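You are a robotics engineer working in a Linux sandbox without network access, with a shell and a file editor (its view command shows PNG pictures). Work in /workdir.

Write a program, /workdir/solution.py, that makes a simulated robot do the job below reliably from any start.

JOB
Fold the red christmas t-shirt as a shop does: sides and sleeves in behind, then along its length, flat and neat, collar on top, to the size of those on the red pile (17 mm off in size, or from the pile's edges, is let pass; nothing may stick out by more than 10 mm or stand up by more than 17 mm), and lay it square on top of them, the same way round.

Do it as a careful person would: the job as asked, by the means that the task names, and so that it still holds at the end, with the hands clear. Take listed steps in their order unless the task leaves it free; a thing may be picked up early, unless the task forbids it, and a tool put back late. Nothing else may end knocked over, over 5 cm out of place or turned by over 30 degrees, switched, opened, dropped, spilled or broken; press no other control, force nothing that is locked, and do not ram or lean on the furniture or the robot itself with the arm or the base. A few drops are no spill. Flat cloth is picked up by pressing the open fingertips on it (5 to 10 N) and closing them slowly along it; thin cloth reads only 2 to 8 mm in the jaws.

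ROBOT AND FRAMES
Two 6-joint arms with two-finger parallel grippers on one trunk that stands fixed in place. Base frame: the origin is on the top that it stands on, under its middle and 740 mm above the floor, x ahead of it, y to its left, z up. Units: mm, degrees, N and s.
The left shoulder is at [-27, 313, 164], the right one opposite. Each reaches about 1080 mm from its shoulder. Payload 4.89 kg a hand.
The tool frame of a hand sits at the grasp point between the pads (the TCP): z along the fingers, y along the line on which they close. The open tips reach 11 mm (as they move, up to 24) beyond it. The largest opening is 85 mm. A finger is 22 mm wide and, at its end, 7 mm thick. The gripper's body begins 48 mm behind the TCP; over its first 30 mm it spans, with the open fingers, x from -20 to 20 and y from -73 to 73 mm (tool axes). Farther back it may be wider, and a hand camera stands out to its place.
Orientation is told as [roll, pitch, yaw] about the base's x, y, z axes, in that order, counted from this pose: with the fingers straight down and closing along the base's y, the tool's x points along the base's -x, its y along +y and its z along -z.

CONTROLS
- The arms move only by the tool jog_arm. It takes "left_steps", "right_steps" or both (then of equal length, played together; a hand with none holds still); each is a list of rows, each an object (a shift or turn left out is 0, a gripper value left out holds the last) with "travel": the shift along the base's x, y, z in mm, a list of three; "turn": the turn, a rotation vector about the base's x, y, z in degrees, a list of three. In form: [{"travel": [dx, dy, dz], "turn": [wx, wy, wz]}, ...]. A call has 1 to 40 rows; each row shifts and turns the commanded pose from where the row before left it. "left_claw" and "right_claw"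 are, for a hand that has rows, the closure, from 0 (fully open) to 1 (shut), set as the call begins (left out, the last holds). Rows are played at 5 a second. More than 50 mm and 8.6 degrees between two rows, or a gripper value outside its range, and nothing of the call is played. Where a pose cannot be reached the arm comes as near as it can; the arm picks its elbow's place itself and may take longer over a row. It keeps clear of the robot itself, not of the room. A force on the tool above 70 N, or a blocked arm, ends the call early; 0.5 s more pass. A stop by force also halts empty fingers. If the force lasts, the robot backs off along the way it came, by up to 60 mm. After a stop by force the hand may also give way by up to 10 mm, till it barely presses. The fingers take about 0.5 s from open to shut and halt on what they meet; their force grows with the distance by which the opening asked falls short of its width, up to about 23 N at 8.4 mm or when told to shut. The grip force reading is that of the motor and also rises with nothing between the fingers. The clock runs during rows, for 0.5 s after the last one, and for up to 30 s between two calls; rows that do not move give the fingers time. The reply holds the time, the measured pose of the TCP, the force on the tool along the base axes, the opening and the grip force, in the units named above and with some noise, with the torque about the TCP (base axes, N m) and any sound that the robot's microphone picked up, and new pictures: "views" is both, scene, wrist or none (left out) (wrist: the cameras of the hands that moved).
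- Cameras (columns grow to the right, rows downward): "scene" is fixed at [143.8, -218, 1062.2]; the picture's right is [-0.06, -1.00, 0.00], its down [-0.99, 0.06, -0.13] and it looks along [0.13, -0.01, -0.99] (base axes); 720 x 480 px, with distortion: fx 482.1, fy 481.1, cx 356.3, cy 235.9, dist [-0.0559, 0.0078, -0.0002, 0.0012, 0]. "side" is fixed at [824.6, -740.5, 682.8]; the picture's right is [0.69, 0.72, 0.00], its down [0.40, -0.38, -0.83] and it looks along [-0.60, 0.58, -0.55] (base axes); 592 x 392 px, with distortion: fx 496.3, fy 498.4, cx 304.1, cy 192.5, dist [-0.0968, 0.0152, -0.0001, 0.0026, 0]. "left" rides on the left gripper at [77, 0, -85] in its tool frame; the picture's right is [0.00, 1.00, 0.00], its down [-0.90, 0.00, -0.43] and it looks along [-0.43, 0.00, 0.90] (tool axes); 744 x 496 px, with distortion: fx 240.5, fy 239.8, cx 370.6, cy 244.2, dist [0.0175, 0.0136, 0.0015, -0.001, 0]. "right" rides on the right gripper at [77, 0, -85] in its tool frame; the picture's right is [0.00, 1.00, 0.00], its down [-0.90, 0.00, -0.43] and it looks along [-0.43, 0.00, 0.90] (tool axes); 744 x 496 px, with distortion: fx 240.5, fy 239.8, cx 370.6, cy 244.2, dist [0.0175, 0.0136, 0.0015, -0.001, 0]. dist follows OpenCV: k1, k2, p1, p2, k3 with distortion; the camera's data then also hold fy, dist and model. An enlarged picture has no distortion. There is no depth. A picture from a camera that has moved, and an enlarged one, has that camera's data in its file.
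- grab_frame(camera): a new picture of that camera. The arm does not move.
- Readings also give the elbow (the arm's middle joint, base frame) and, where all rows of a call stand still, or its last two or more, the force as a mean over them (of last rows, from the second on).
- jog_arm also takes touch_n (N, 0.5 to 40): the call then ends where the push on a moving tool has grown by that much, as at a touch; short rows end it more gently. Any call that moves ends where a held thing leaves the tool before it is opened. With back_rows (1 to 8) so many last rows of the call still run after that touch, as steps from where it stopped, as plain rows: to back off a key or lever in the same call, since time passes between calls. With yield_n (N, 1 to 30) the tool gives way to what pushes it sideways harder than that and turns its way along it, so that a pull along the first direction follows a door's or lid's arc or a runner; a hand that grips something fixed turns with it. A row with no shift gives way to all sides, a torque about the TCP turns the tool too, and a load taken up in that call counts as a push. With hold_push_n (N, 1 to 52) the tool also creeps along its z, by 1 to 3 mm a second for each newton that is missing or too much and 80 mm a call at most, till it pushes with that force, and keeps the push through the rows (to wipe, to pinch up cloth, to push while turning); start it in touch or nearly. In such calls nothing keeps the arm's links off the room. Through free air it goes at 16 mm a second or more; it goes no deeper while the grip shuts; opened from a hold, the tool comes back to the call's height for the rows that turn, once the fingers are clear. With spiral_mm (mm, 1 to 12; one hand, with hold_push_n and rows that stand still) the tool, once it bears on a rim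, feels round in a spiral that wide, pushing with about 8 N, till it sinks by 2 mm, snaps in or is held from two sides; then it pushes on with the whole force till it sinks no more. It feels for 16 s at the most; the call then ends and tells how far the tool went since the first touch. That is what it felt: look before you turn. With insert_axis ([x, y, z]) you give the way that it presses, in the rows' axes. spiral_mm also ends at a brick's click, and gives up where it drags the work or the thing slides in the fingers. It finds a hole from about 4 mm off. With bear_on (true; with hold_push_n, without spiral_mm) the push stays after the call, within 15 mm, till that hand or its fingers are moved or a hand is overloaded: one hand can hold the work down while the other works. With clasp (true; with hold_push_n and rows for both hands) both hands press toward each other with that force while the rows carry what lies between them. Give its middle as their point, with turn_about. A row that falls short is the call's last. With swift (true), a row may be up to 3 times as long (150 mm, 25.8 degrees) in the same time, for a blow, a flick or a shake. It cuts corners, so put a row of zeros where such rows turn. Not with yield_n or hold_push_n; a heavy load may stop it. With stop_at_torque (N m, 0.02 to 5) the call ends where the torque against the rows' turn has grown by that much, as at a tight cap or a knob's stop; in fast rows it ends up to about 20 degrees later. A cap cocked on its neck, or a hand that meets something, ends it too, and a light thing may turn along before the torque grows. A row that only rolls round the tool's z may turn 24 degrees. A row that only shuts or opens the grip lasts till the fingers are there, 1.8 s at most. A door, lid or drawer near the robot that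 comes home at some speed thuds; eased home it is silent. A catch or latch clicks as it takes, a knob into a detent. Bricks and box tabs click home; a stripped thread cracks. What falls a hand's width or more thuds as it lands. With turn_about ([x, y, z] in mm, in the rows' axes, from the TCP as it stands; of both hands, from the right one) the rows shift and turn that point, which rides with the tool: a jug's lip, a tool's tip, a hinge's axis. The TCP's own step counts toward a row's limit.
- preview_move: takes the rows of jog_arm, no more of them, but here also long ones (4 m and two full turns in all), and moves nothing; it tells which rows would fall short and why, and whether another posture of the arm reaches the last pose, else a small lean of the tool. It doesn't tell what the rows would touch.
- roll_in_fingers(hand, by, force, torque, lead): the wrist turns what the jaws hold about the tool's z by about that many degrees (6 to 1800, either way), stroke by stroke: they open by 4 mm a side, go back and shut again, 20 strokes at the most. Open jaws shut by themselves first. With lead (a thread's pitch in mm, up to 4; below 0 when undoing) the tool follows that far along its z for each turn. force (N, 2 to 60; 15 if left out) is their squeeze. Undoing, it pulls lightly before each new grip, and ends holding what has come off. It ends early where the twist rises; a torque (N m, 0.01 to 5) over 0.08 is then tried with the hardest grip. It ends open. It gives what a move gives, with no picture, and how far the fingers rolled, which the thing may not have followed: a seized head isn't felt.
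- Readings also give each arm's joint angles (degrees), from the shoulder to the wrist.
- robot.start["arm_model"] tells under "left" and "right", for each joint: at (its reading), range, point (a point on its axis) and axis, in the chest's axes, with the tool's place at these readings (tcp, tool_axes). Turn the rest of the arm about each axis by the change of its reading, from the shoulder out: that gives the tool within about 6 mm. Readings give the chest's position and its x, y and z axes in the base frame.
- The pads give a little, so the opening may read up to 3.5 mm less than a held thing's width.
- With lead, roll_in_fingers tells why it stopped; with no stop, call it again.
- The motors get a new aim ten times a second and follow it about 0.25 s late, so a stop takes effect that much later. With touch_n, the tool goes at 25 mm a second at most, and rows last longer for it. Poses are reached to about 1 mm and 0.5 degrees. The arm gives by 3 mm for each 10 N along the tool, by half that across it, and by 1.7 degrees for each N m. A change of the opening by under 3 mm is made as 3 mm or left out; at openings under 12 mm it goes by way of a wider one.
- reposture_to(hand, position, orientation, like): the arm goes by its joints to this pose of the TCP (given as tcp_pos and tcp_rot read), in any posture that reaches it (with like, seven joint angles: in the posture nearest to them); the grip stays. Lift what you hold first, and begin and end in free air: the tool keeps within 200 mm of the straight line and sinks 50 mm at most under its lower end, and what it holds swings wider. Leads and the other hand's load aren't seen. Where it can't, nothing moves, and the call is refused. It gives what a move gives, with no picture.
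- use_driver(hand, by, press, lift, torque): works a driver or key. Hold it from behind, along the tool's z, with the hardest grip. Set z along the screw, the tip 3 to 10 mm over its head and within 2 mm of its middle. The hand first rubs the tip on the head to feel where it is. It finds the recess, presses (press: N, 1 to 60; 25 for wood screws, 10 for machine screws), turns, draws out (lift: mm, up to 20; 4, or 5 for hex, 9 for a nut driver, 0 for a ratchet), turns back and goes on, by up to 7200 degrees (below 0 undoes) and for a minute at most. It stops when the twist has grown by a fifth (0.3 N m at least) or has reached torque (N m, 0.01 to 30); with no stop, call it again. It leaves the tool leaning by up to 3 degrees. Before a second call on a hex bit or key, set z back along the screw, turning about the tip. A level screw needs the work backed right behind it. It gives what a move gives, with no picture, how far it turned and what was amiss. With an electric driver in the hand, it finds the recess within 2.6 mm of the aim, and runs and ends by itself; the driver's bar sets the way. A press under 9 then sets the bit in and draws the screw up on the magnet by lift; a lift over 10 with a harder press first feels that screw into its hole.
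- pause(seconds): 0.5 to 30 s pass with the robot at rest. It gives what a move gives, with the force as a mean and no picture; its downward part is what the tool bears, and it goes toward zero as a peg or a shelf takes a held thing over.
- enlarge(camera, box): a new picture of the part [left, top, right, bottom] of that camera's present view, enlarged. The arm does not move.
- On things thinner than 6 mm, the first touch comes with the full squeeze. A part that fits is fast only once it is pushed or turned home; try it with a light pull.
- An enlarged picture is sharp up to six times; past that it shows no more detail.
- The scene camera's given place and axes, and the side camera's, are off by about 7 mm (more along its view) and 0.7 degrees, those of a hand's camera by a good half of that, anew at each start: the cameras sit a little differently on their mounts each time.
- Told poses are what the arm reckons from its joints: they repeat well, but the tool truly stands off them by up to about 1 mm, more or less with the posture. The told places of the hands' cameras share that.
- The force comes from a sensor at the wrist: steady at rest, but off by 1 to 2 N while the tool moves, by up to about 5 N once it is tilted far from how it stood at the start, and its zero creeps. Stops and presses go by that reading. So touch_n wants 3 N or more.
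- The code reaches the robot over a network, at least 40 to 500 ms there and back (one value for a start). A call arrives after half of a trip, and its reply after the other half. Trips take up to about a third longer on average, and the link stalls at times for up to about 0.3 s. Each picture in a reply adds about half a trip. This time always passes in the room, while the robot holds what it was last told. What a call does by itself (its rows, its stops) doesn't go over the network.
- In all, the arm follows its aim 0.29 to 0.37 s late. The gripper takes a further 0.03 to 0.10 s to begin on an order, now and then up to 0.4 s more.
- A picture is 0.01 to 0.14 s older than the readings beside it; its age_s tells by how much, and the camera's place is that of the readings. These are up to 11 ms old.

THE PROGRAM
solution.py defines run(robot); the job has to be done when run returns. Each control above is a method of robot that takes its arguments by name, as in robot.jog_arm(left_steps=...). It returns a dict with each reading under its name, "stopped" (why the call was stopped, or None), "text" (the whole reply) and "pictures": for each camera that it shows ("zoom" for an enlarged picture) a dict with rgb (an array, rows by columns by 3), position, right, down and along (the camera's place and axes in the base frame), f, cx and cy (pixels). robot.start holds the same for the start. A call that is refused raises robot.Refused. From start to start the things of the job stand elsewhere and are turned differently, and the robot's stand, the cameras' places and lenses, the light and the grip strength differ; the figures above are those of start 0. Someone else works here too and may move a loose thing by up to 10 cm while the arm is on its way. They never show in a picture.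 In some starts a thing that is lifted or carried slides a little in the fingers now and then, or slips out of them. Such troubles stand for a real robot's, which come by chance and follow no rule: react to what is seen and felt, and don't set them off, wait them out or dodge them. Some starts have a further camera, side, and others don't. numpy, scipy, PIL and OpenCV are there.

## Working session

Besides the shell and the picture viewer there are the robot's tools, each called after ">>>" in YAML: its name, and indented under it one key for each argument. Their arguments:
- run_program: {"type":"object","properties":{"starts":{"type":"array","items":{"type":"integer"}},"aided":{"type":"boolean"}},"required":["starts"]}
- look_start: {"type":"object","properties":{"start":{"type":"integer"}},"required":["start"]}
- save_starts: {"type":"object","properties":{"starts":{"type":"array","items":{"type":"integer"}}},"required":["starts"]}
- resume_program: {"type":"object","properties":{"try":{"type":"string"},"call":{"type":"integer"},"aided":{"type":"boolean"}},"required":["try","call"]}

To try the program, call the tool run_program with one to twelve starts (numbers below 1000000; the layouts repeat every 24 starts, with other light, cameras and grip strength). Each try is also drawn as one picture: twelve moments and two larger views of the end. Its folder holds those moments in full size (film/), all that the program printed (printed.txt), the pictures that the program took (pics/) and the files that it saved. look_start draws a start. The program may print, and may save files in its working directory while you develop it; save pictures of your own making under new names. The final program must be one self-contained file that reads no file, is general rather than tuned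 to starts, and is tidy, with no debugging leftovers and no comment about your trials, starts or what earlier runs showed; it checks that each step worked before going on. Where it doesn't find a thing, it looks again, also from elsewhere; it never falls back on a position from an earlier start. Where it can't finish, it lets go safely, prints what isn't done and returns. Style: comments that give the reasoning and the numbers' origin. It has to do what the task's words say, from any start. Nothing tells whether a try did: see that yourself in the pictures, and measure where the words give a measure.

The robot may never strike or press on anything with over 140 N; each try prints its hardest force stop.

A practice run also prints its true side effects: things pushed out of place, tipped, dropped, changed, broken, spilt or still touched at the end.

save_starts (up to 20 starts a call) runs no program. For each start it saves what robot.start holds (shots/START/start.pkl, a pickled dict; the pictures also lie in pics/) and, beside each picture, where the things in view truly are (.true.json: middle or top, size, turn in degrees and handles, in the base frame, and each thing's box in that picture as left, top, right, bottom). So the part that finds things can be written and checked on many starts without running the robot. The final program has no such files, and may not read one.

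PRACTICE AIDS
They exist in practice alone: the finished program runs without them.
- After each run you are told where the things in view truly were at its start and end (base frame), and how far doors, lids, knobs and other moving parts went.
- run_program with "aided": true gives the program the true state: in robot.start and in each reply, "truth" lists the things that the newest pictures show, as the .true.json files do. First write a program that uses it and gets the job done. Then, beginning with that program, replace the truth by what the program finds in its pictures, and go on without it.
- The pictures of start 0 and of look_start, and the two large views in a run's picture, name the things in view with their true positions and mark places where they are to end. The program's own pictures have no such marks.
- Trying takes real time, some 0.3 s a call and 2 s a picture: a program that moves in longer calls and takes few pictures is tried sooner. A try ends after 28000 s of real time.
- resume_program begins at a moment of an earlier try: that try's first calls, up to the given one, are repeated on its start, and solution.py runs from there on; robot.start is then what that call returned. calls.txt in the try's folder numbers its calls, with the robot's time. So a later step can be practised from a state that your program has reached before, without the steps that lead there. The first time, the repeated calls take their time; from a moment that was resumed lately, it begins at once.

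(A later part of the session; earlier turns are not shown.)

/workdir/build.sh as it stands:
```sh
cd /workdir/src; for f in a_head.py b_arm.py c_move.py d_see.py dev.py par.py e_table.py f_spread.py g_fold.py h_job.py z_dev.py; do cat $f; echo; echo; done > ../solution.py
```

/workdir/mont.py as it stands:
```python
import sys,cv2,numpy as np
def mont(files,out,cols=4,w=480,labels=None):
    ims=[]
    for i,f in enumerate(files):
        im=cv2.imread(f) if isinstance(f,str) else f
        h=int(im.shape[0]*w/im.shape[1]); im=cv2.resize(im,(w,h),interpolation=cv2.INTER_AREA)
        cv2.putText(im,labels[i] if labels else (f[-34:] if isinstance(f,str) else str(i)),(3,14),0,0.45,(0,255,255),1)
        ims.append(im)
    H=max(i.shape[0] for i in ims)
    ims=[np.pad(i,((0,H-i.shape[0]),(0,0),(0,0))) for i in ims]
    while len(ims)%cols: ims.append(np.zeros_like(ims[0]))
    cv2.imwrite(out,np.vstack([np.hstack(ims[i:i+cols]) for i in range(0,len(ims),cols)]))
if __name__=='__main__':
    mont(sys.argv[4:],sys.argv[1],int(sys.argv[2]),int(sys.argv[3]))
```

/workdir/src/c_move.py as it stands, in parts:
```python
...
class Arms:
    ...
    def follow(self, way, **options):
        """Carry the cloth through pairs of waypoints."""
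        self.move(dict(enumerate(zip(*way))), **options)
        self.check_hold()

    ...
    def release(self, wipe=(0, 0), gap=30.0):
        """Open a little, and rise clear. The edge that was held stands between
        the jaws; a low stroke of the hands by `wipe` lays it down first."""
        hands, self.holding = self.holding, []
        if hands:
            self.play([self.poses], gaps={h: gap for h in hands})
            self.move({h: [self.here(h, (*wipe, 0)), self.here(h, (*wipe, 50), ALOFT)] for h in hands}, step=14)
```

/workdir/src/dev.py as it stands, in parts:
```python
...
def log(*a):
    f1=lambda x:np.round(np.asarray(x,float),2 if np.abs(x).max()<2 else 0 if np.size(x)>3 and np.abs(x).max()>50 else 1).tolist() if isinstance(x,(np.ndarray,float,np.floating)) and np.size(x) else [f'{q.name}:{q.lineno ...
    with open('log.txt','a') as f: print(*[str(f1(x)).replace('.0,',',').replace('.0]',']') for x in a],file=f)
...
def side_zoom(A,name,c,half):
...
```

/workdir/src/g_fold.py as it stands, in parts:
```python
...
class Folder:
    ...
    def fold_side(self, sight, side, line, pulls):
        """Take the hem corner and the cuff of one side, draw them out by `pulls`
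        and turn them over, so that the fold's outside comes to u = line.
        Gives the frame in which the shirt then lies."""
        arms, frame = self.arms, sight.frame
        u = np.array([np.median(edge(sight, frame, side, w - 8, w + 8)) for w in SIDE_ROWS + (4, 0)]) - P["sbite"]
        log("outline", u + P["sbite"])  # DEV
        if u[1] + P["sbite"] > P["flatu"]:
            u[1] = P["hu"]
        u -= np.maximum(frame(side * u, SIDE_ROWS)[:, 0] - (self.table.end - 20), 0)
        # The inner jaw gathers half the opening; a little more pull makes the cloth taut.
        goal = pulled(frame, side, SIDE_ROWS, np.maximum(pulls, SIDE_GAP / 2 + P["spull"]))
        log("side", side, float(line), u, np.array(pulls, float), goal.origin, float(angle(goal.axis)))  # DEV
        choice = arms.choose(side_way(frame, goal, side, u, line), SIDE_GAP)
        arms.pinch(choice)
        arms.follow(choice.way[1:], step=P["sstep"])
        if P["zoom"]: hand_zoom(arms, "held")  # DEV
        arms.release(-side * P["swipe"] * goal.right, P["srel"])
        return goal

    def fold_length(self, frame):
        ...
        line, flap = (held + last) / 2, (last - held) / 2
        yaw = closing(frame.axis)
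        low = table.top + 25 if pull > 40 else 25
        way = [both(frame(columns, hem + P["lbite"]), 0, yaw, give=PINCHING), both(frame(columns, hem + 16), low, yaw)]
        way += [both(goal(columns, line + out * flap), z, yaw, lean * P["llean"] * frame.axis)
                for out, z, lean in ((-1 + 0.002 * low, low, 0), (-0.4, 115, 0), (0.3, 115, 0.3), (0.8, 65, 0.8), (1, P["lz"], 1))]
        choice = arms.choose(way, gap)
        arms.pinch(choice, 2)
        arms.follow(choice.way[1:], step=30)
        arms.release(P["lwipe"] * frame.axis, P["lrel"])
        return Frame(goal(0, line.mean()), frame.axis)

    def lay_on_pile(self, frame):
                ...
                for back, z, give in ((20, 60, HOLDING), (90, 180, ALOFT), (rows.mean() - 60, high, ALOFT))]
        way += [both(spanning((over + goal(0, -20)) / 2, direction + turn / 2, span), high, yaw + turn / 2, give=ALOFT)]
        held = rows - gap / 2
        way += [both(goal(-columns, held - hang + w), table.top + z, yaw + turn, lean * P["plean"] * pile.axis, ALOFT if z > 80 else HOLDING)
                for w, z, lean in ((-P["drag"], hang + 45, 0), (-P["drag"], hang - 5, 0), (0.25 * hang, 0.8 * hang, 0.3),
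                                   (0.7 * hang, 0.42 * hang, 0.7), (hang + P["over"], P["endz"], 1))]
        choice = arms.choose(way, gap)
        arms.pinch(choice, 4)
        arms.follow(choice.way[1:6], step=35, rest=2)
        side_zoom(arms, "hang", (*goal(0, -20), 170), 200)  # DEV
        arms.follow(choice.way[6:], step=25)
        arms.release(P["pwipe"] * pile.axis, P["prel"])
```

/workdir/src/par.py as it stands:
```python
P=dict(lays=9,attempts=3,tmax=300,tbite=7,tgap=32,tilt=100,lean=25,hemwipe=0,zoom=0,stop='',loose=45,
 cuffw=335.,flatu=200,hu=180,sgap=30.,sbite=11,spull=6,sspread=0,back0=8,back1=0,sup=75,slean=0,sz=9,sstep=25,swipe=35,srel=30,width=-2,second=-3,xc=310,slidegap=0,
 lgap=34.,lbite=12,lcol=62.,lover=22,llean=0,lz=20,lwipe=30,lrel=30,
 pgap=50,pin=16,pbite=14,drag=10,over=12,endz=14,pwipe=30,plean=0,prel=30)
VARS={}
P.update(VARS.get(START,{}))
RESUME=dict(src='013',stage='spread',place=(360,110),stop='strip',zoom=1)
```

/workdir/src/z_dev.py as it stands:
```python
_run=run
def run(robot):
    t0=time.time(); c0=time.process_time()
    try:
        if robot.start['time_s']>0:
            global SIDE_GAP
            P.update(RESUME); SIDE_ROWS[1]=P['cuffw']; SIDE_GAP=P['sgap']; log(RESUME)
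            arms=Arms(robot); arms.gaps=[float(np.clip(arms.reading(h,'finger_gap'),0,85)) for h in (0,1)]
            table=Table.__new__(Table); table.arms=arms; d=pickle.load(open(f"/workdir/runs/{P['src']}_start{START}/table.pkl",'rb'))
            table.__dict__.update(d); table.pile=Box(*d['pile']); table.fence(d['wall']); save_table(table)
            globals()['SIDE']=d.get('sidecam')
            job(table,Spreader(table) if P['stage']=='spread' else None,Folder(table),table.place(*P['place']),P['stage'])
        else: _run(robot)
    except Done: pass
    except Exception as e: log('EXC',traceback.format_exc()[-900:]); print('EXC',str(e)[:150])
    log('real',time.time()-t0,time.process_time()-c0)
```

```bash
cd /workdir; cat > last.sh <<'E'
# sh last.sh [cols width] -> montage of the newest run's snaps + key log lines
d=$(ls -d runs/* | tail -1); echo $d
python3 mont.py v/m.png ${1:-3} ${2:-520} $d/s[0-9]*.png
grep -vE "^(    T|choice|snap|layouts|   shirt/look|\{)" $d/log.txt | cut -c1-190
grep "^snap" $d/log.txt | tr '\n' ';'
E
sh last.sh
```

```text
runs/016_start20
ready? 0.89 [329.3, -107.5] 80.2 False
outline [157.3, 226.1]
side -1 90.0 [146.3, 180] [0, 0] [308.6, -103.9] 80.2
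   pinch/press 202.1 | [209,253,4,80,2,-18] F[0,0,7] 30.4/0 | [187,-73,-1,-100,0,1] F[0,-1,7] 30.0/0
   fold_side/pinch 203.2 | [209,253,5,80,2,-18] F[1,0,4] 4.4/8 | [187,-73,0,-100,0,1] F[1,1,6] 2.4/29
   fold_side/follow 206.6 | [351,229,9,80,3,-3] F[-2,0,0] 4.0/7 | [254,-84,9,-100,0,0] F[0,1,1] 2.4/29
   fold_side/release 207.8 | [351,229,9,80,3,-3] F[-1,0,-1] 30.0/0 | [254,-84,9,-100,0,0] F[0,0,0] 30.4/0
   fold_side/release 210.0 | [385,223,59,80,3,-3] F[0,0,-1] 30.0/0 | [289,-90,59,-100,0,0] F[0,0,0] 30.4/0
half [-13.9, 4.3] 2.2 [104, 107, 106, 105, 103, 101, 99, 97, 95, 94, 93, 91, 90]
outline [160.8, 221.6]
side 1 77.7 [149.8, 180] [-13.2, -51] [342.7, -112.9] 82.4
   pinch/press 219.3 | [545,198,-1,82,0,0] F[-1,0,9] 30.0/1 | [472,-120,-1,-98,0,0] F[-1,-1,8] 30.8/1
   fold_side/pinch 220.4 | [545,198,0,82,0,0] F[1,0,8] 2.4/29 | [472,-120,0,-98,0,0] F[-2,1,8] 2.4/29
   fold_side/follow 223.8 | [378,220,9,82,0,0] F[2,0,1] 2.4/29 | [372,-107,9,-98,0,0] F[0,0,1] 2.4/29
   fold_side/release 225.0 | [378,220,9,82,0,0] F[0,0,1] 30.4/0 | [372,-107,9,-98,0,0] F[0,0,0] 30.4/0
   fold_side/release 227.2 | [343,225,59,82,0,0] F[0,0,-1] 30.4/0 | [338,-102,59,-98,0,0] F[0,0,0] 30.4/0
strip [205.8, 441.9] [84, 90, 94, 97, 99, 100, 102, 103, 102, 102, 101, 103, 102] [100, 98, 99, 101, 101, 101, 102, 102, 102, 102, 102, 103, 100] (-0, 419.1) (8.9, 429.8)
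real 156.7 7.9
snap 1 shirt top 32.0;snap 3 half top 31.0;snap 5 strip top 35.0;
```

View /workdir/v/m.png

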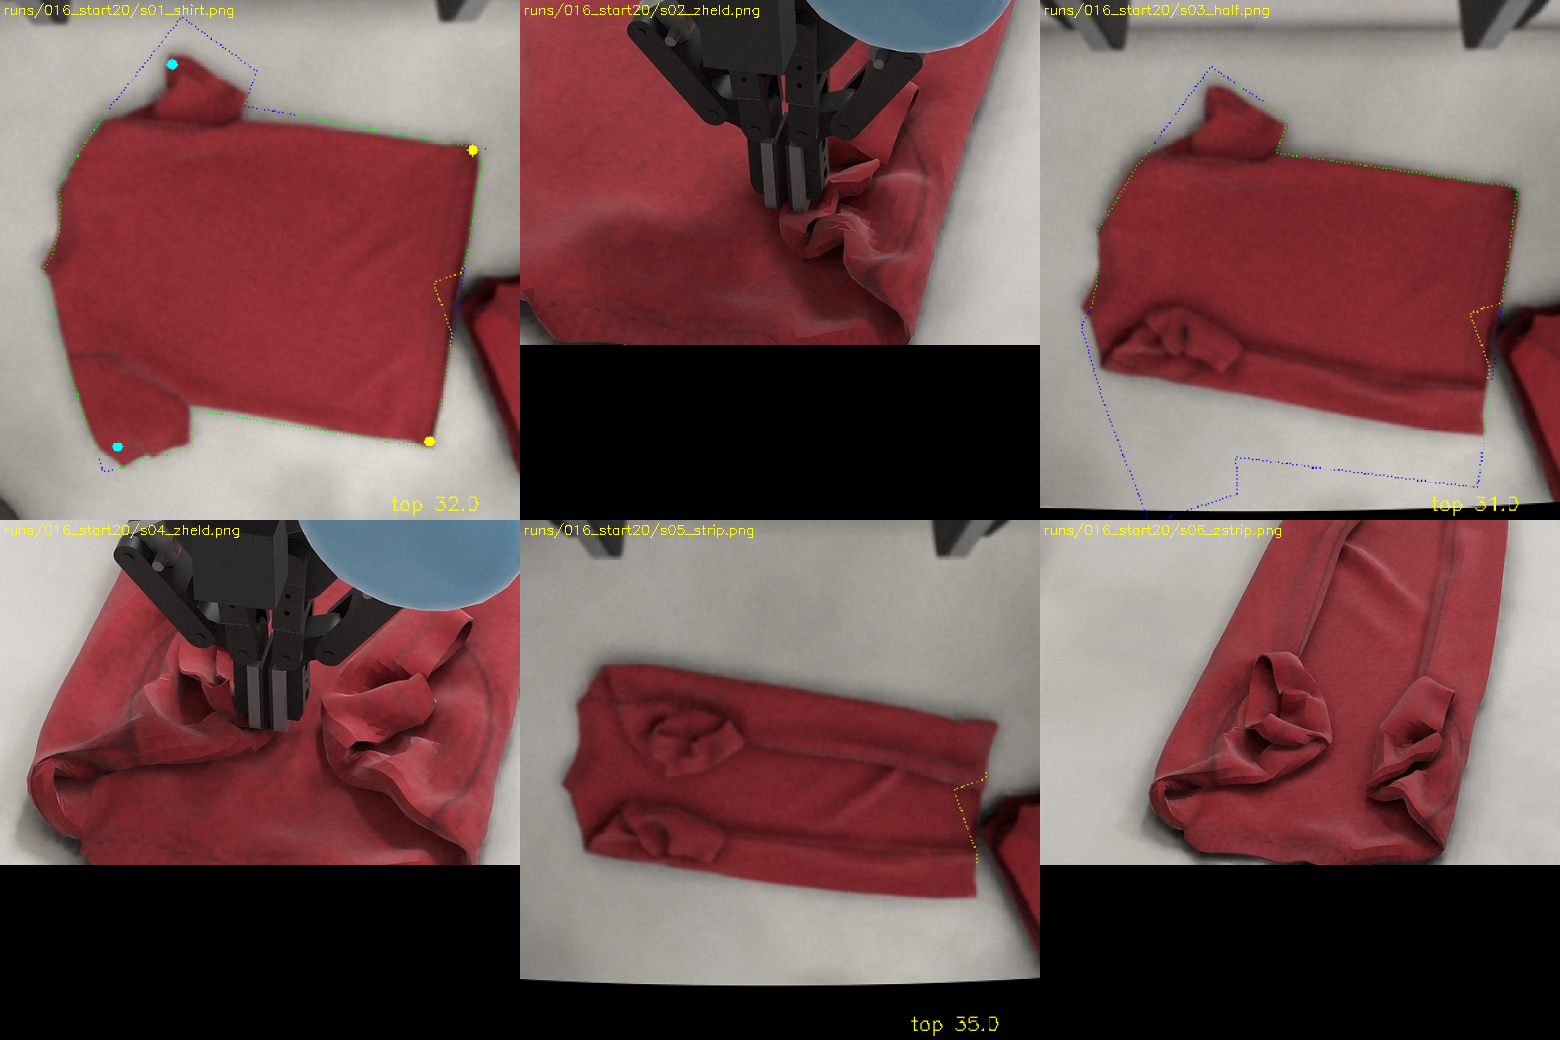

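```bash
cd /workdir && python3 - <<'E'
s=open('src/g_fold.py').read()
s=s.replace("""        if u[1] + P["sbite"] > P["flatu"]:
            u[1] = P["hu"]
""","""        u[1] = min(u[1], P["hu"])
""")
open('src/g_fold.py','w').write(s)
E
sed -i 's/^RESUME=.*/RESUME=dict(src="013",stage="spread",place=(360,110),stop="strip",zoom=1,cuffw=366.,hu=168,sspread=6)/' src/par.py; sh build.sh
```

```text
(no output)
```

>>> resume_program:
  try: "013_start20"
  call: 75
  aided: true

```text
start 20: the program ran to its end; ended at 232 s after 28 calls; force stops 0; side effects: none; picture: runs/017_start20/film.png
truly, at the start (base frame, mm): red christmas t-shirt middle [243.0, 8.0, 26.0], its own corners (two of the hem, then the upper outer ends) [[260.0, 0.0, 1.0], [228.0, 59.0, 1.0], [208.0, 96.0, 5.0], [306.0, -68.0, 1.0]], the middle of its top edge [247.0, 123.0, 1.0], 24% lying open; folded red t-shirt middle [264.0, -224.0, 31.0], turned -70.0 degrees; folded red t-shirt middle [272.0, -215.0, 10.0], turned -72.0 degrees
truly, at the end (base frame, mm): red christmas t-shirt middle [355.0, 116.0, 8.0], its own corners (two of the hem, then the upper outer ends) [[333.0, -111.0, 9.0], [288.0, -97.0, 16.0], [284.0, 259.0, 7.0], [448.0, 222.0, 16.0]], the middle of its top edge [406.0, 311.0, 2.0], 52% lying open; folded red t-shirt middle [254.0, -232.0, 31.0], turned -64.0 degrees; folded red t-shirt middle [261.0, -227.0, 10.0], turned -66.0 degrees
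```

```bash
cd /workdir; sh last.sh
```

```text
runs/017_start20
ready? 0.87 [329.6, -107.6] 79.9 False
outline [157.8, 194.8]
side -1 90.0 [146.8, 168] [0, 0] [308.9, -103.9] 79.9
   pinch/press 202.4 | [228,282,4,80,4,-17] F[-1,0,4] 30.4/0 | [187,-72,-1,80,0,1] F[0,-1,8] 30.0/0
   fold_side/pinch 203.5 | [228,282,5,80,4,-17] F[0,0,1] 2.4/5 | [187,-72,0,80,0,1] F[0,-2,9] 2.4/29
   fold_side/follow 206.4 | [348,267,9,80,3,-2] F[-1,0,1] 2.4/6 | [255,-84,9,80,0,0] F[0,0,2] 2.4/28
   fold_side/release 207.6 | [348,267,9,80,3,-2] F[-1,1,-1] 29.6/0 | [255,-84,9,80,0,0] F[0,0,0] 30.4/0
   fold_side/release 209.8 | [382,261,59,80,3,-2] F[0,0,-1] 29.6/0 | [290,-90,59,80,0,0] F[0,0,0] 30.4/0
half [-12.9, 4.4] 2.4 [102, 105, 105, 105, 104, 103, 101, 99, 95, 102, 103, 103, 87]
outline [160.5, 161.7]
side 1 74.2 [149.5, 150.7] [-12.5, -50.8] [341.9, -112.8] 82.3
   pinch/press 219.6 | [520,232,-1,82,0,0] F[0,1,8] 30.4/1 | [471,-120,-1,82,0,0] F[-1,-1,8] 30.8/1
   fold_side/pinch 221.2 | [520,232,0,82,0,0] F[-1,0,5] 3.2/9 | [471,-120,0,82,0,0] F[-2,-1,9] 2.4/29
   fold_side/follow 224.0 | [405,254,9,82,0,0] F[0,0,1] 3.2/8 | [365,-106,9,82,0,0] F[0,0,1] 2.4/29
   fold_side/release 225.4 | [405,254,9,82,0,0] F[0,0,0] 30.0/0 | [365,-106,9,82,0,0] F[0,0,0] 30.4/0
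   fold_side/release 227.6 | [370,259,59,82,0,0] F[0,0,-1] 30.0/0 | [330,-101,59,82,0,0] F[0,0,0] 30.4/0
strip [194.8, 447.5] [80, 84, 86, 87, 88, 88, 87, 86, 84, 89, 89, 97, 76] [91, 93, 95, 96, 97, 97, 96, 96, 96, 95, 97, 97, 96] (4.7, 413.0) (0.44, 442.4)
real 114.0 8.7
snap 1 shirt top 32.0;snap 3 half top 32.0;snap 5 strip top 34.0;
```

View /workdir/v/m.png

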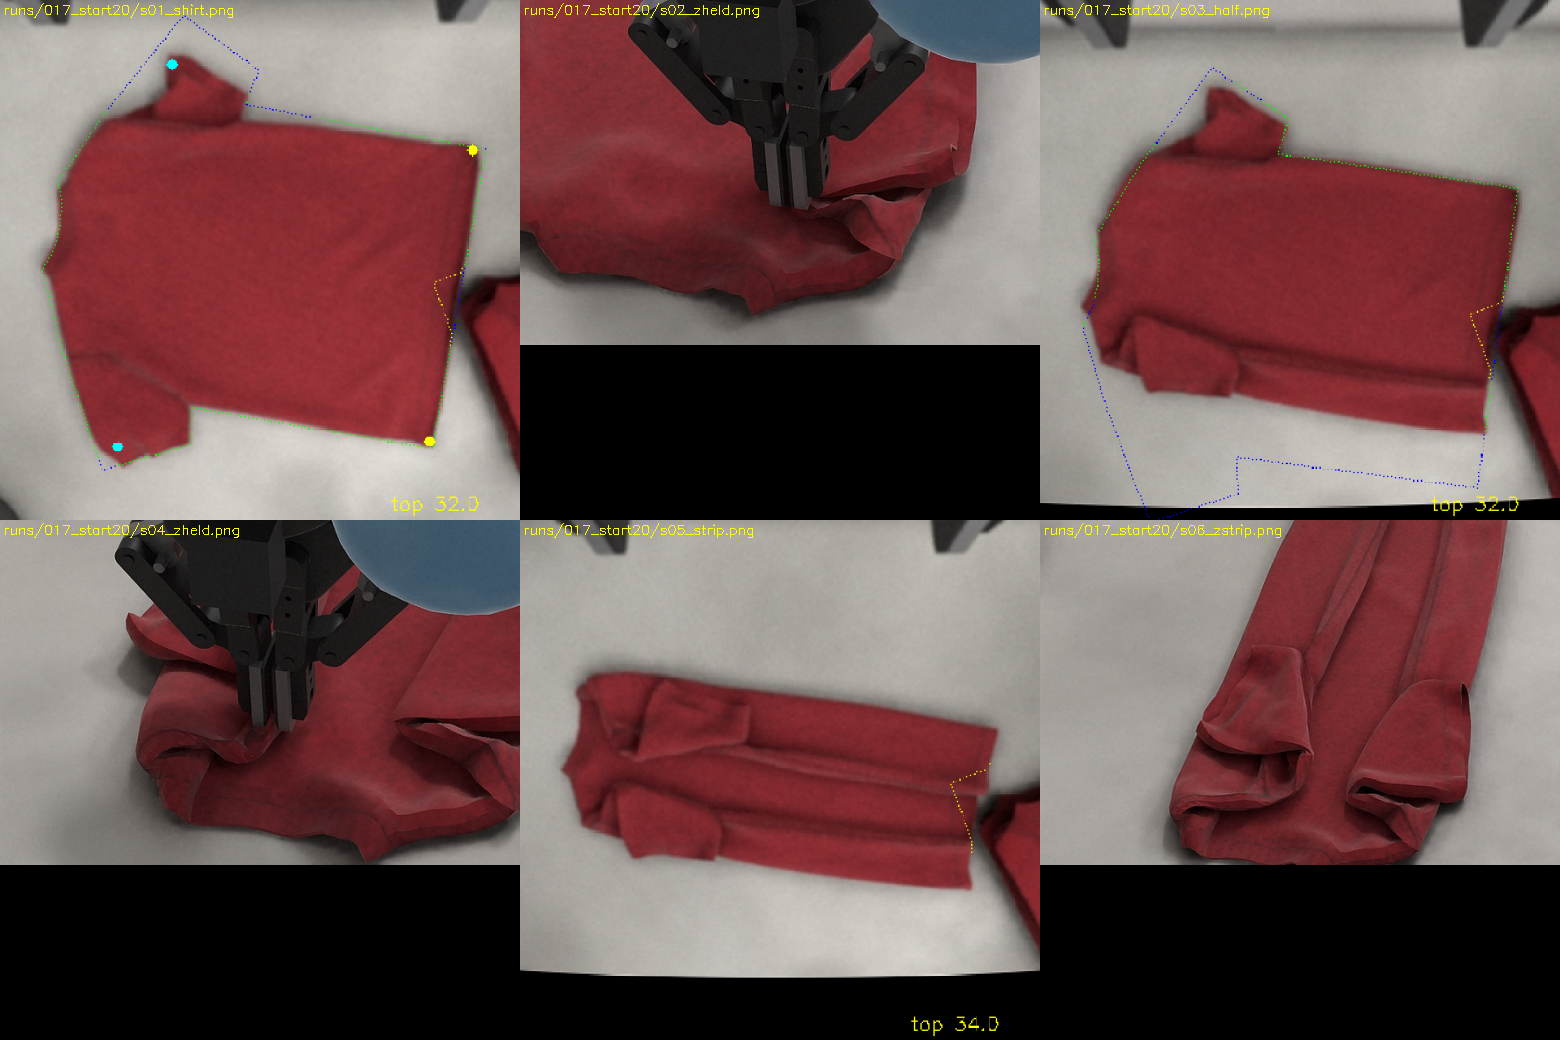

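```bash
cd /workdir && python3 - <<'E'
s=open('src/g_fold.py').read()
s=s.replace("""        arms.follow(choice.way[1:], step=30)
        arms.release(P["lwipe"]""","""        arms.follow(choice.way[1:], step=30)
        if P["zoom2"]: side_zoom(arms, "hemheld", (*arms.poses[:, :2].mean(0), 20), 130)  # DEV
        arms.release(P["lwipe"]""")
s=s.replace("""        arms.follow(choice.way[1:6], step=35, rest=2)
""","""        if P["zoom2"]:  # DEV
            arms.follow(choice.way[1:2], step=35); side_zoom(arms, "lift", (*arms.poses[:, :2].mean(0), 40), 130)  # DEV
        arms.follow(choice.way[1:6], step=35, rest=2)
""")
s=s.replace("""        arms.follow(choice.way[6:], step=25)
""","""        if P["zoom2"]:  # DEV
            for k in (7, 8): arms.follow(choice.way[k - 1:k + 1], step=25); side_zoom(arms, "lay", (*pile.origin, 90), 170)  # DEV
        arms.follow(choice.way[9 if P["zoom2"] else 6:], step=25)
        if P["zoom2"]: side_zoom(arms, "laid", (*pile.origin, 60), 170)  # DEV
""")
open('src/g_fold.py','w').write(s)
E
sed -i 's/zoom=0,/zoom=0,zoom2=0,/; s/^RESUME=.*/RESUME=dict(src="013",stage="spread",place=(360,110),stop="",zoom2=1,cuffw=362.,hu=178,sspread=6,lwipe=50,pwipe=55,lover=5)/' src/par.py; sh build.sh
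```

```text
(no output)
```

>>> resume_program:
  try: "013_start20"
  call: 75
  aided: true

```text
start 20: the program ran to its end; ended at 295 s after 69 calls; force stops 0; side effects: none; picture: runs/018_start20/film.png
truly, at the start (base frame, mm): red christmas t-shirt middle [243.0, 8.0, 26.0], its own corners (two of the hem, then the upper outer ends) [[260.0, 0.0, 1.0], [228.0, 59.0, 1.0], [208.0, 96.0, 5.0], [306.0, -68.0, 1.0]], the middle of its top edge [247.0, 123.0, 1.0], 24% lying open; folded red t-shirt middle [264.0, -224.0, 31.0], turned -70.0 degrees; folded red t-shirt middle [272.0, -215.0, 10.0], turned -72.0 degrees
truly, at the end (base frame, mm): red christmas t-shirt middle [256.0, -232.0, 55.0], its own corners (two of the hem, then the upper outer ends) [[350.0, -176.0, 57.0], [364.0, -226.0, 56.0], [313.0, -274.0, 56.0], [237.0, -160.0, 57.0]], the middle of its top edge [349.0, -175.0, 62.0], 26% lying open; folded red t-shirt middle [258.0, -229.0, 31.0], turned -66.0 degrees; folded red t-shirt middle [266.0, -222.0, 10.0], turned -69.0 degrees
```

```bash
cd /workdir; rm runs/018*/s01* runs/018*/s02*; sh last.sh 4 480 | tail -32
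```

```text
   fold_side/release 208.8 | [354,262,9,80,3,-2] F[1,0,0] 30.0/0 | [254,-85,9,-100,0,0] F[0,0,0] 30.4/0
   fold_side/release 211.0 | [389,256,59,80,3,-2] F[0,0,0] 30.0/0 | [289,-90,59,-100,0,0] F[0,0,0] 30.4/0
half [-12.9, 3.7] 2.2 [103, 104, 103, 102, 101, 100, 97, 95, 92, 91, 90, 91, 85]
outline [160.4, 164.5]
side 1 79.6 [149.4, 153.5] [-12.3, -50] [341.8, -112.2] 82.4
   pinch/press 220.8 | [521,229,-1,82,0,0] F[0,0,6] 30.4/0 | [470,-119,-1,-98,0,0] F[-1,-1,8] 30.8/1
   fold_side/pinch 221.9 | [521,229,0,82,0,0] F[-2,0,5] 3.2/8 | [470,-119,0,-98,0,0] F[-2,1,8] 2.4/29
   fold_side/follow 224.7 | [411,250,9,82,0,0] F[0,-1,0] 3.2/7 | [376,-107,9,-98,0,0] F[0,0,2] 2.4/29
   fold_side/release 225.8 | [411,250,9,82,0,0] F[0,-1,0] 30.0/0 | [376,-107,9,-98,0,0] F[0,0,0] 30.4/0
   fold_side/release 227.9 | [376,254,59,82,0,0] F[0,1,-1] 30.4/0 | [341,-102,59,-98,0,0] F[0,0,-1] 30.4/0
strip [183.2, 445.6] [88, 90, 90, 91, 91, 92, 91, 90, 89, 88, 90, 91, 86] [85, 87, 90, 91, 92, 91, 90, 89, 89, 90, 90, 89, 88] (3.6, 422.1) (-0, 435.5)
   pinch/press 243.1 | [265,-91,3,-8,-6,2] F[-1,2,6] 34.4/0 | [387,-114,2,172,5,-2] F[-1,0,5] 34.8/0
   fold_length/pinch 244.2 | [265,-91,4,-8,-6,2] F[1,1,2] 2.4/29 | [387,-114,3,172,5,-2] F[0,1,5] 2.8/29
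   fold_length/follow 248.6 | [317,266,20,-8,-1,1] F[1,-1,0] 2.4/29 | [440,248,20,172,1,-1] F[0,0,0] 2.8/29
   fold_length/release 249.8 | [317,266,20,-8,-1,1] F[1,0,0] 30.4/0 | [440,248,20,172,1,-1] F[0,0,0] 29.6/0
   fold_length/release 252.2 | [324,315,70,-8,-1,1] F[0,1,-2] 30.4/0 | [447,297,70,172,1,-1] F[0,0,0] 29.6/0
   measure_pile/look 258.3 | [380,462,260,-8,1,0] F[-1,1,-1] 30.4/0 | [379,-224,300,0,15,0] F[0,1,0] 85.2/0
pile [261.3, -227.3] -66.5 [178.9, 217.3] 38.0 [206.7, -251.1] [0, -59.6]
packet [187.7, 231.5] [[1, 206], [8, 221]] [93, 94, 93, 92, 93, 90] [90, 92, 94, 93, 90, 88]
   pinch/press 268.9 | [459,280,3,-7,8,-1] F[-2,1,2] 50.0/0 | [302,284,3,-7,-7,1] F[0,-1,6] 50.8/2
   pinch/press 269.7 | [459,280,1,-7,8,-1] F[-2,0,4] 50.4/1 | [302,284,2,-7,-7,1] F[0,-1,6] 50.8/2
   lay_on_pile/pinch 271.4 | [459,280,4,-7,8,-1] F[0,0,6] 8.0/9 | [302,284,5,-7,-7,1] F[0,-1,6] 6.8/18
   lay_on_pile/follow 272.6 | [456,260,60,-7,8,1] F[0,0,-1] 8.0/9 | [300,264,60,-7,-7,-1] F[0,0,-1] 6.4/18
   lay_on_pile/follow 280.1 | [122,-203,257,103,21,15] F[0,3,0] 7.6/7 | [170,-352,257,114,41,24] F[1,2,1] 6.0/17
   lay_on_pile/follow 282.2 | [171,-182,178,107,17,12] F[-2,2,0] 7.6/7 | [220,-330,178,113,28,18] F[0,1,1] 6.0/17
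   lay_on_pile/follow 284.1 | [243,-151,111,111,10,6] F[0,1,0] 7.6/7 | [292,-299,111,113,13,6] F[0,0,0] 6.0/17
   lay_on_pile/follow 285.8 | [302,-125,52,113,6,3] F[-2,-1,2] 8.0/9 | [351,-273,52,113,6,2] F[-3,-1,7] 6.8/19
   lay_on_pile/release 287.9 | [302,-125,52,113,6,3] F[-1,0,0] 30.0/0 | [351,-273,52,113,6,2] F[0,0,1] 30.4/0
   lay_on_pile/release 290.3 | [352,-103,102,113,6,3] F[0,1,-1] 30.0/0 | [401,-252,102,113,6,2] F[0,0,0] 30.4/0
   <module>/look 294.9 | [380,462,260,100,0,0] F[0,1,-1] 30.0/0 | [376,-227,300,0,15,0] F[0,0,0] 85.2/0
real 459.4 13.7
snap 1 shirt top 32.0;snap 2 half top 31.0;snap 3 strip top 34.0;snap 6 pile top 45.0;snap 7 packet top 45.0;snap 14 final top 80.0;
```

View /workdir/v/m.png

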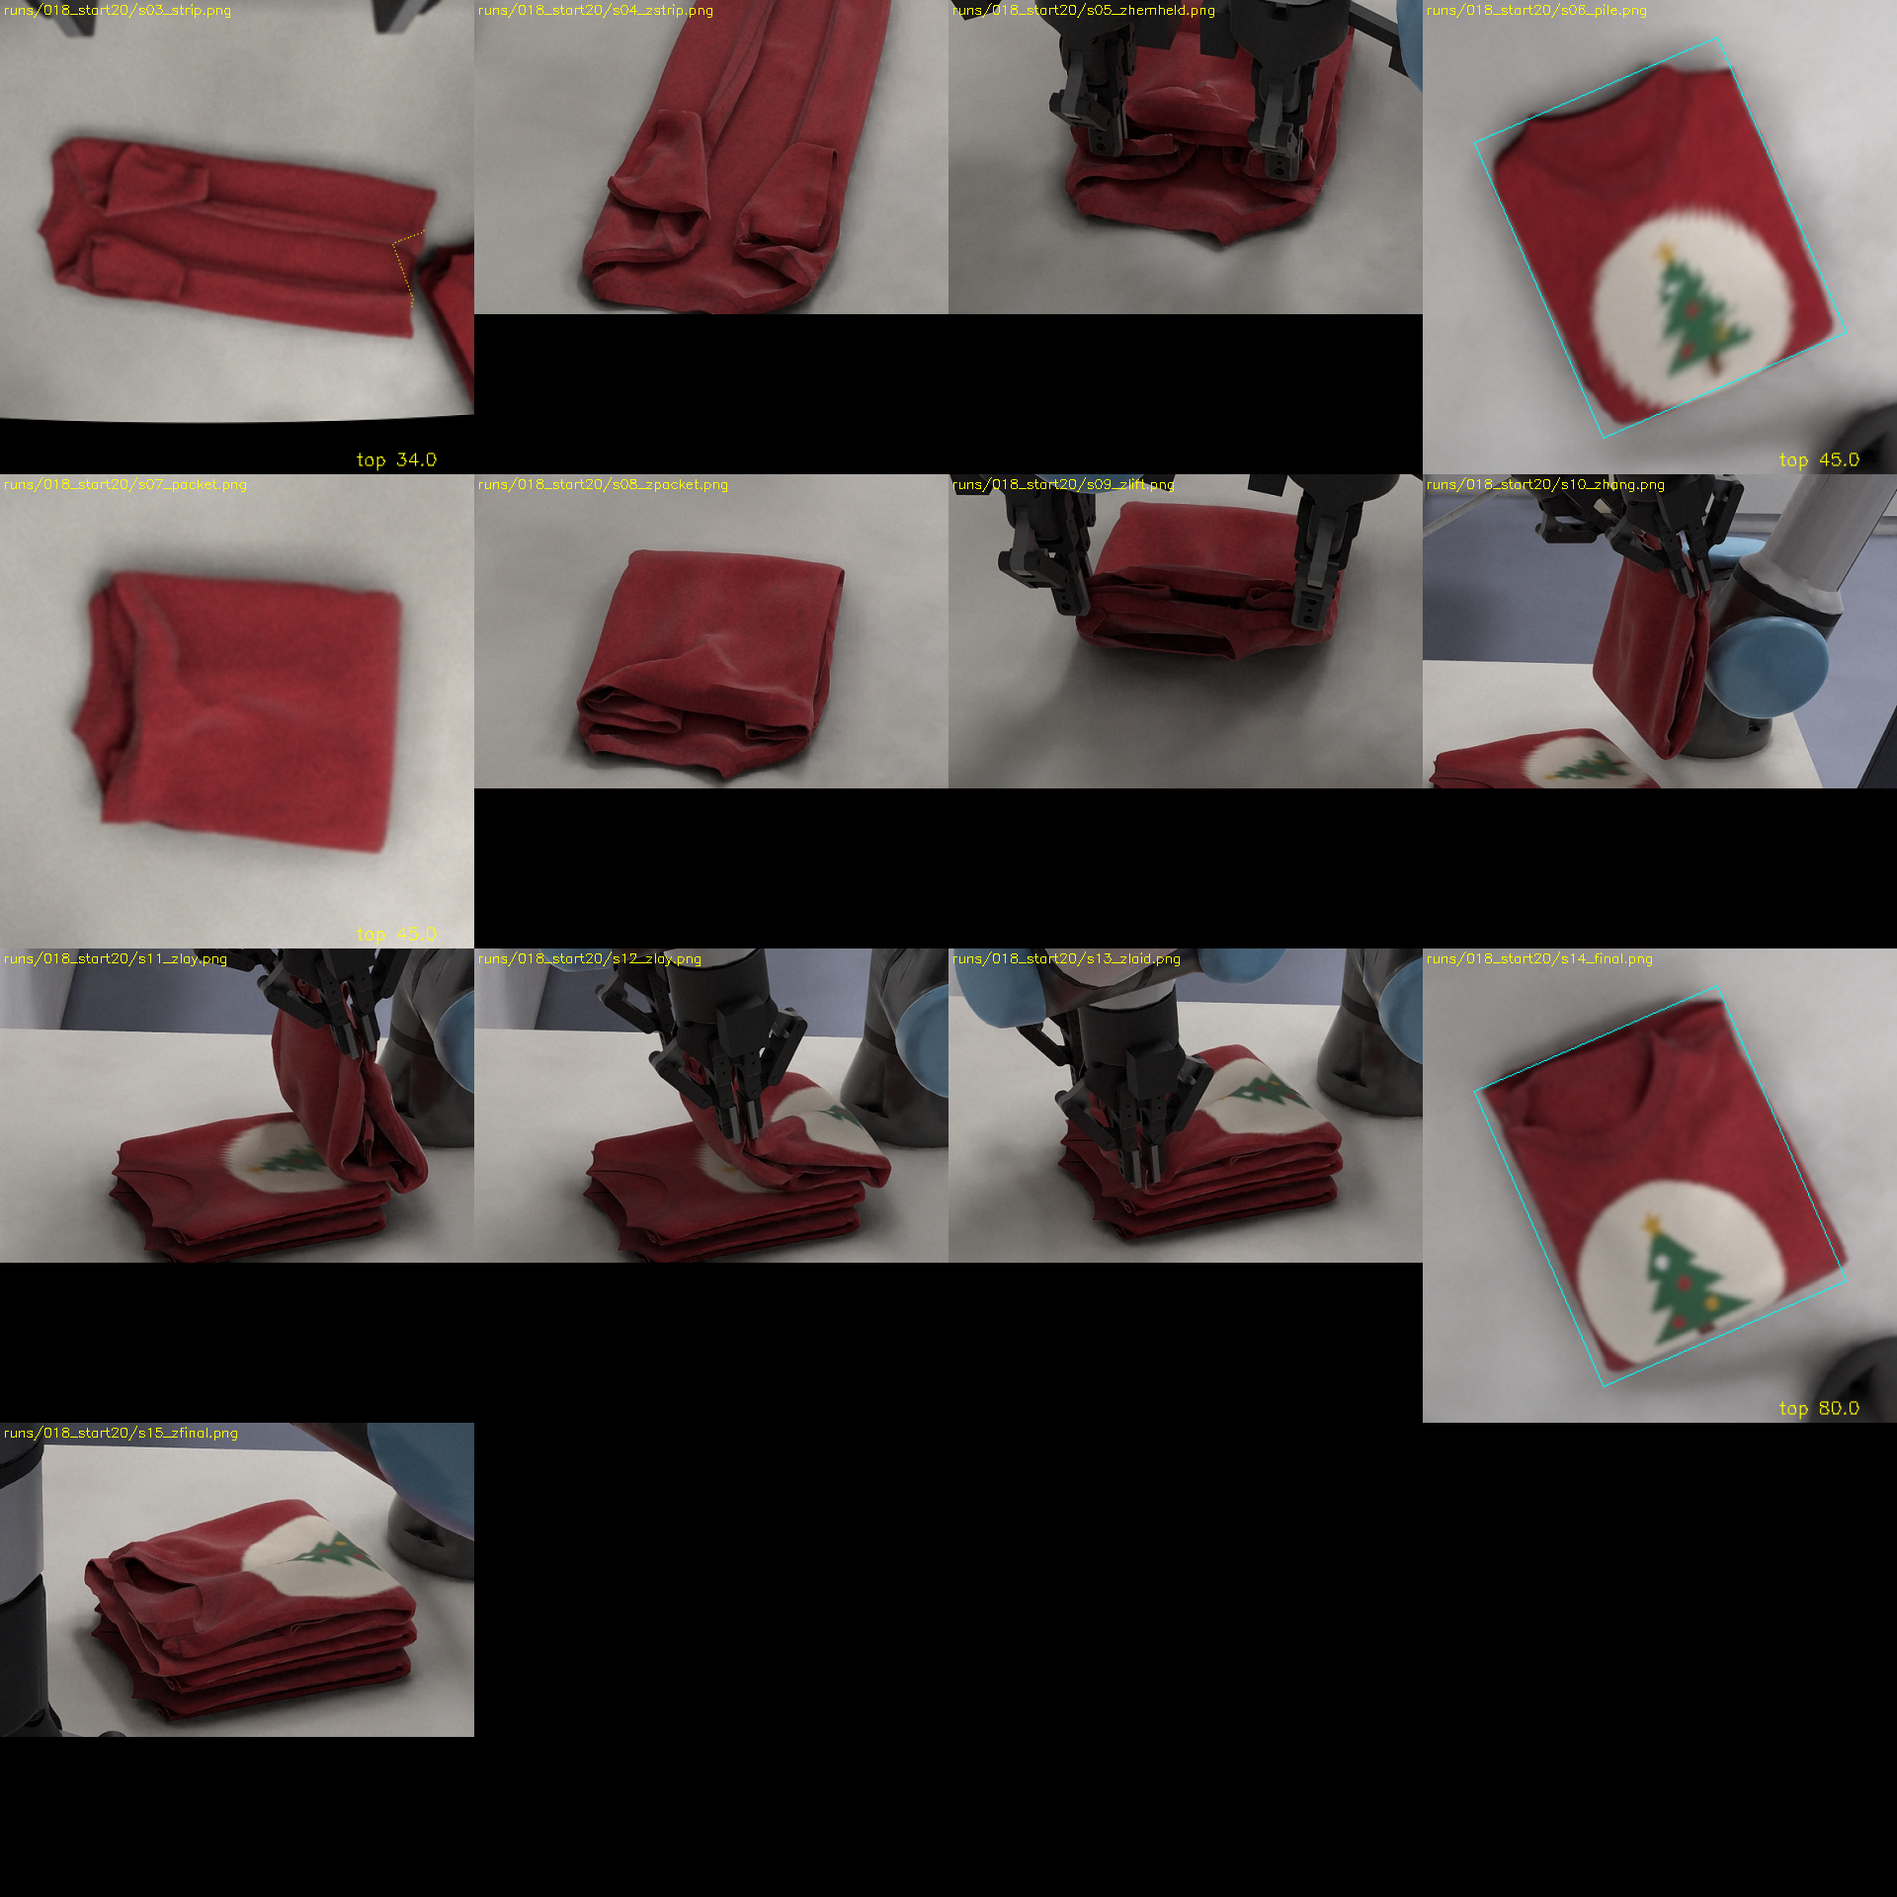

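```bash
cd /workdir && python3 - <<'E'
import cv2,numpy as np
from mont import mont
d='runs/018_start20/'
a=cv2.imread(d+'s15_zfinal.png'); b=cv2.imread(d+'s13_zlaid.png'); c=cv2.imread(d+'s09_zlift.png'); e=cv2.imread(d+'s05_zhemheld.png')
print(a.shape)
mont([a,b,c,e],'v/m.png',2,800,['final','laid','lift','hemheld'])
E
grep -A1 "look 294" runs/018_start20/log.txt; ls runs/018_start20/pics | tail -5; cat runs/018_start20/calls.txt | sed -n 22,60p | tr '\n' ';'
```

```text
(393, 592, 3)
   <module>/look 294.9 | [380,462,260,100,0,0] F[0,1,-1] 30.0/0 | [376,-227,300,0,15,0] F[0,0,0] 85.2/0
    T [[350, -176, 57], [364, -226, 56], [313, -274, 56], [237, -160, 57]] [349, -175, 62] 0.26 80.0
169_zoom.png
175_right.json
175_right.png
177_zoom.json
177_zoom.png
22 48.3 s grab_frame;23 54.2 s jog_arm;24 54.3 s grab_frame;25 55.9 s jog_arm;26 56.0 s grab_frame;27 60.1 s jog_arm;28 61.8 s jog_arm;29 67.5 s jog_arm;30 70.8 s jog_arm;31 70.8 s grab_frame;32 74.3 s jog_arm;33 75.3 s jog_arm;34 78.4 s jog_arm;35 81.2 s jog_arm;36 85.5 s jog_arm;37 86.6 s jog_arm;38 91.2 s jog_arm;39 91.2 s grab_frame;40 95.4 s jog_arm;41 96.5 s jog_arm;42 102.4 s jog_arm;43 105.7 s jog_arm;44 105.7 s grab_frame;45 108.6 s jog_arm;46 109.7 s jog_arm;47 112.6 s jog_arm;48 115.8 s jog_arm;49 120.2 s jog_arm;50 121.2 s jog_arm;51 125.8 s jog_arm;52 125.9 s grab_frame;53 129.9 s jog_arm;54 130.8 s jog_arm;55 131.7 s jog_arm;56 132.8 s jog_arm;57 138.3 s jog_arm;58 141.6 s jog_arm;59 141.6 s grab_frame;60 144.5 s jog_arm;
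```

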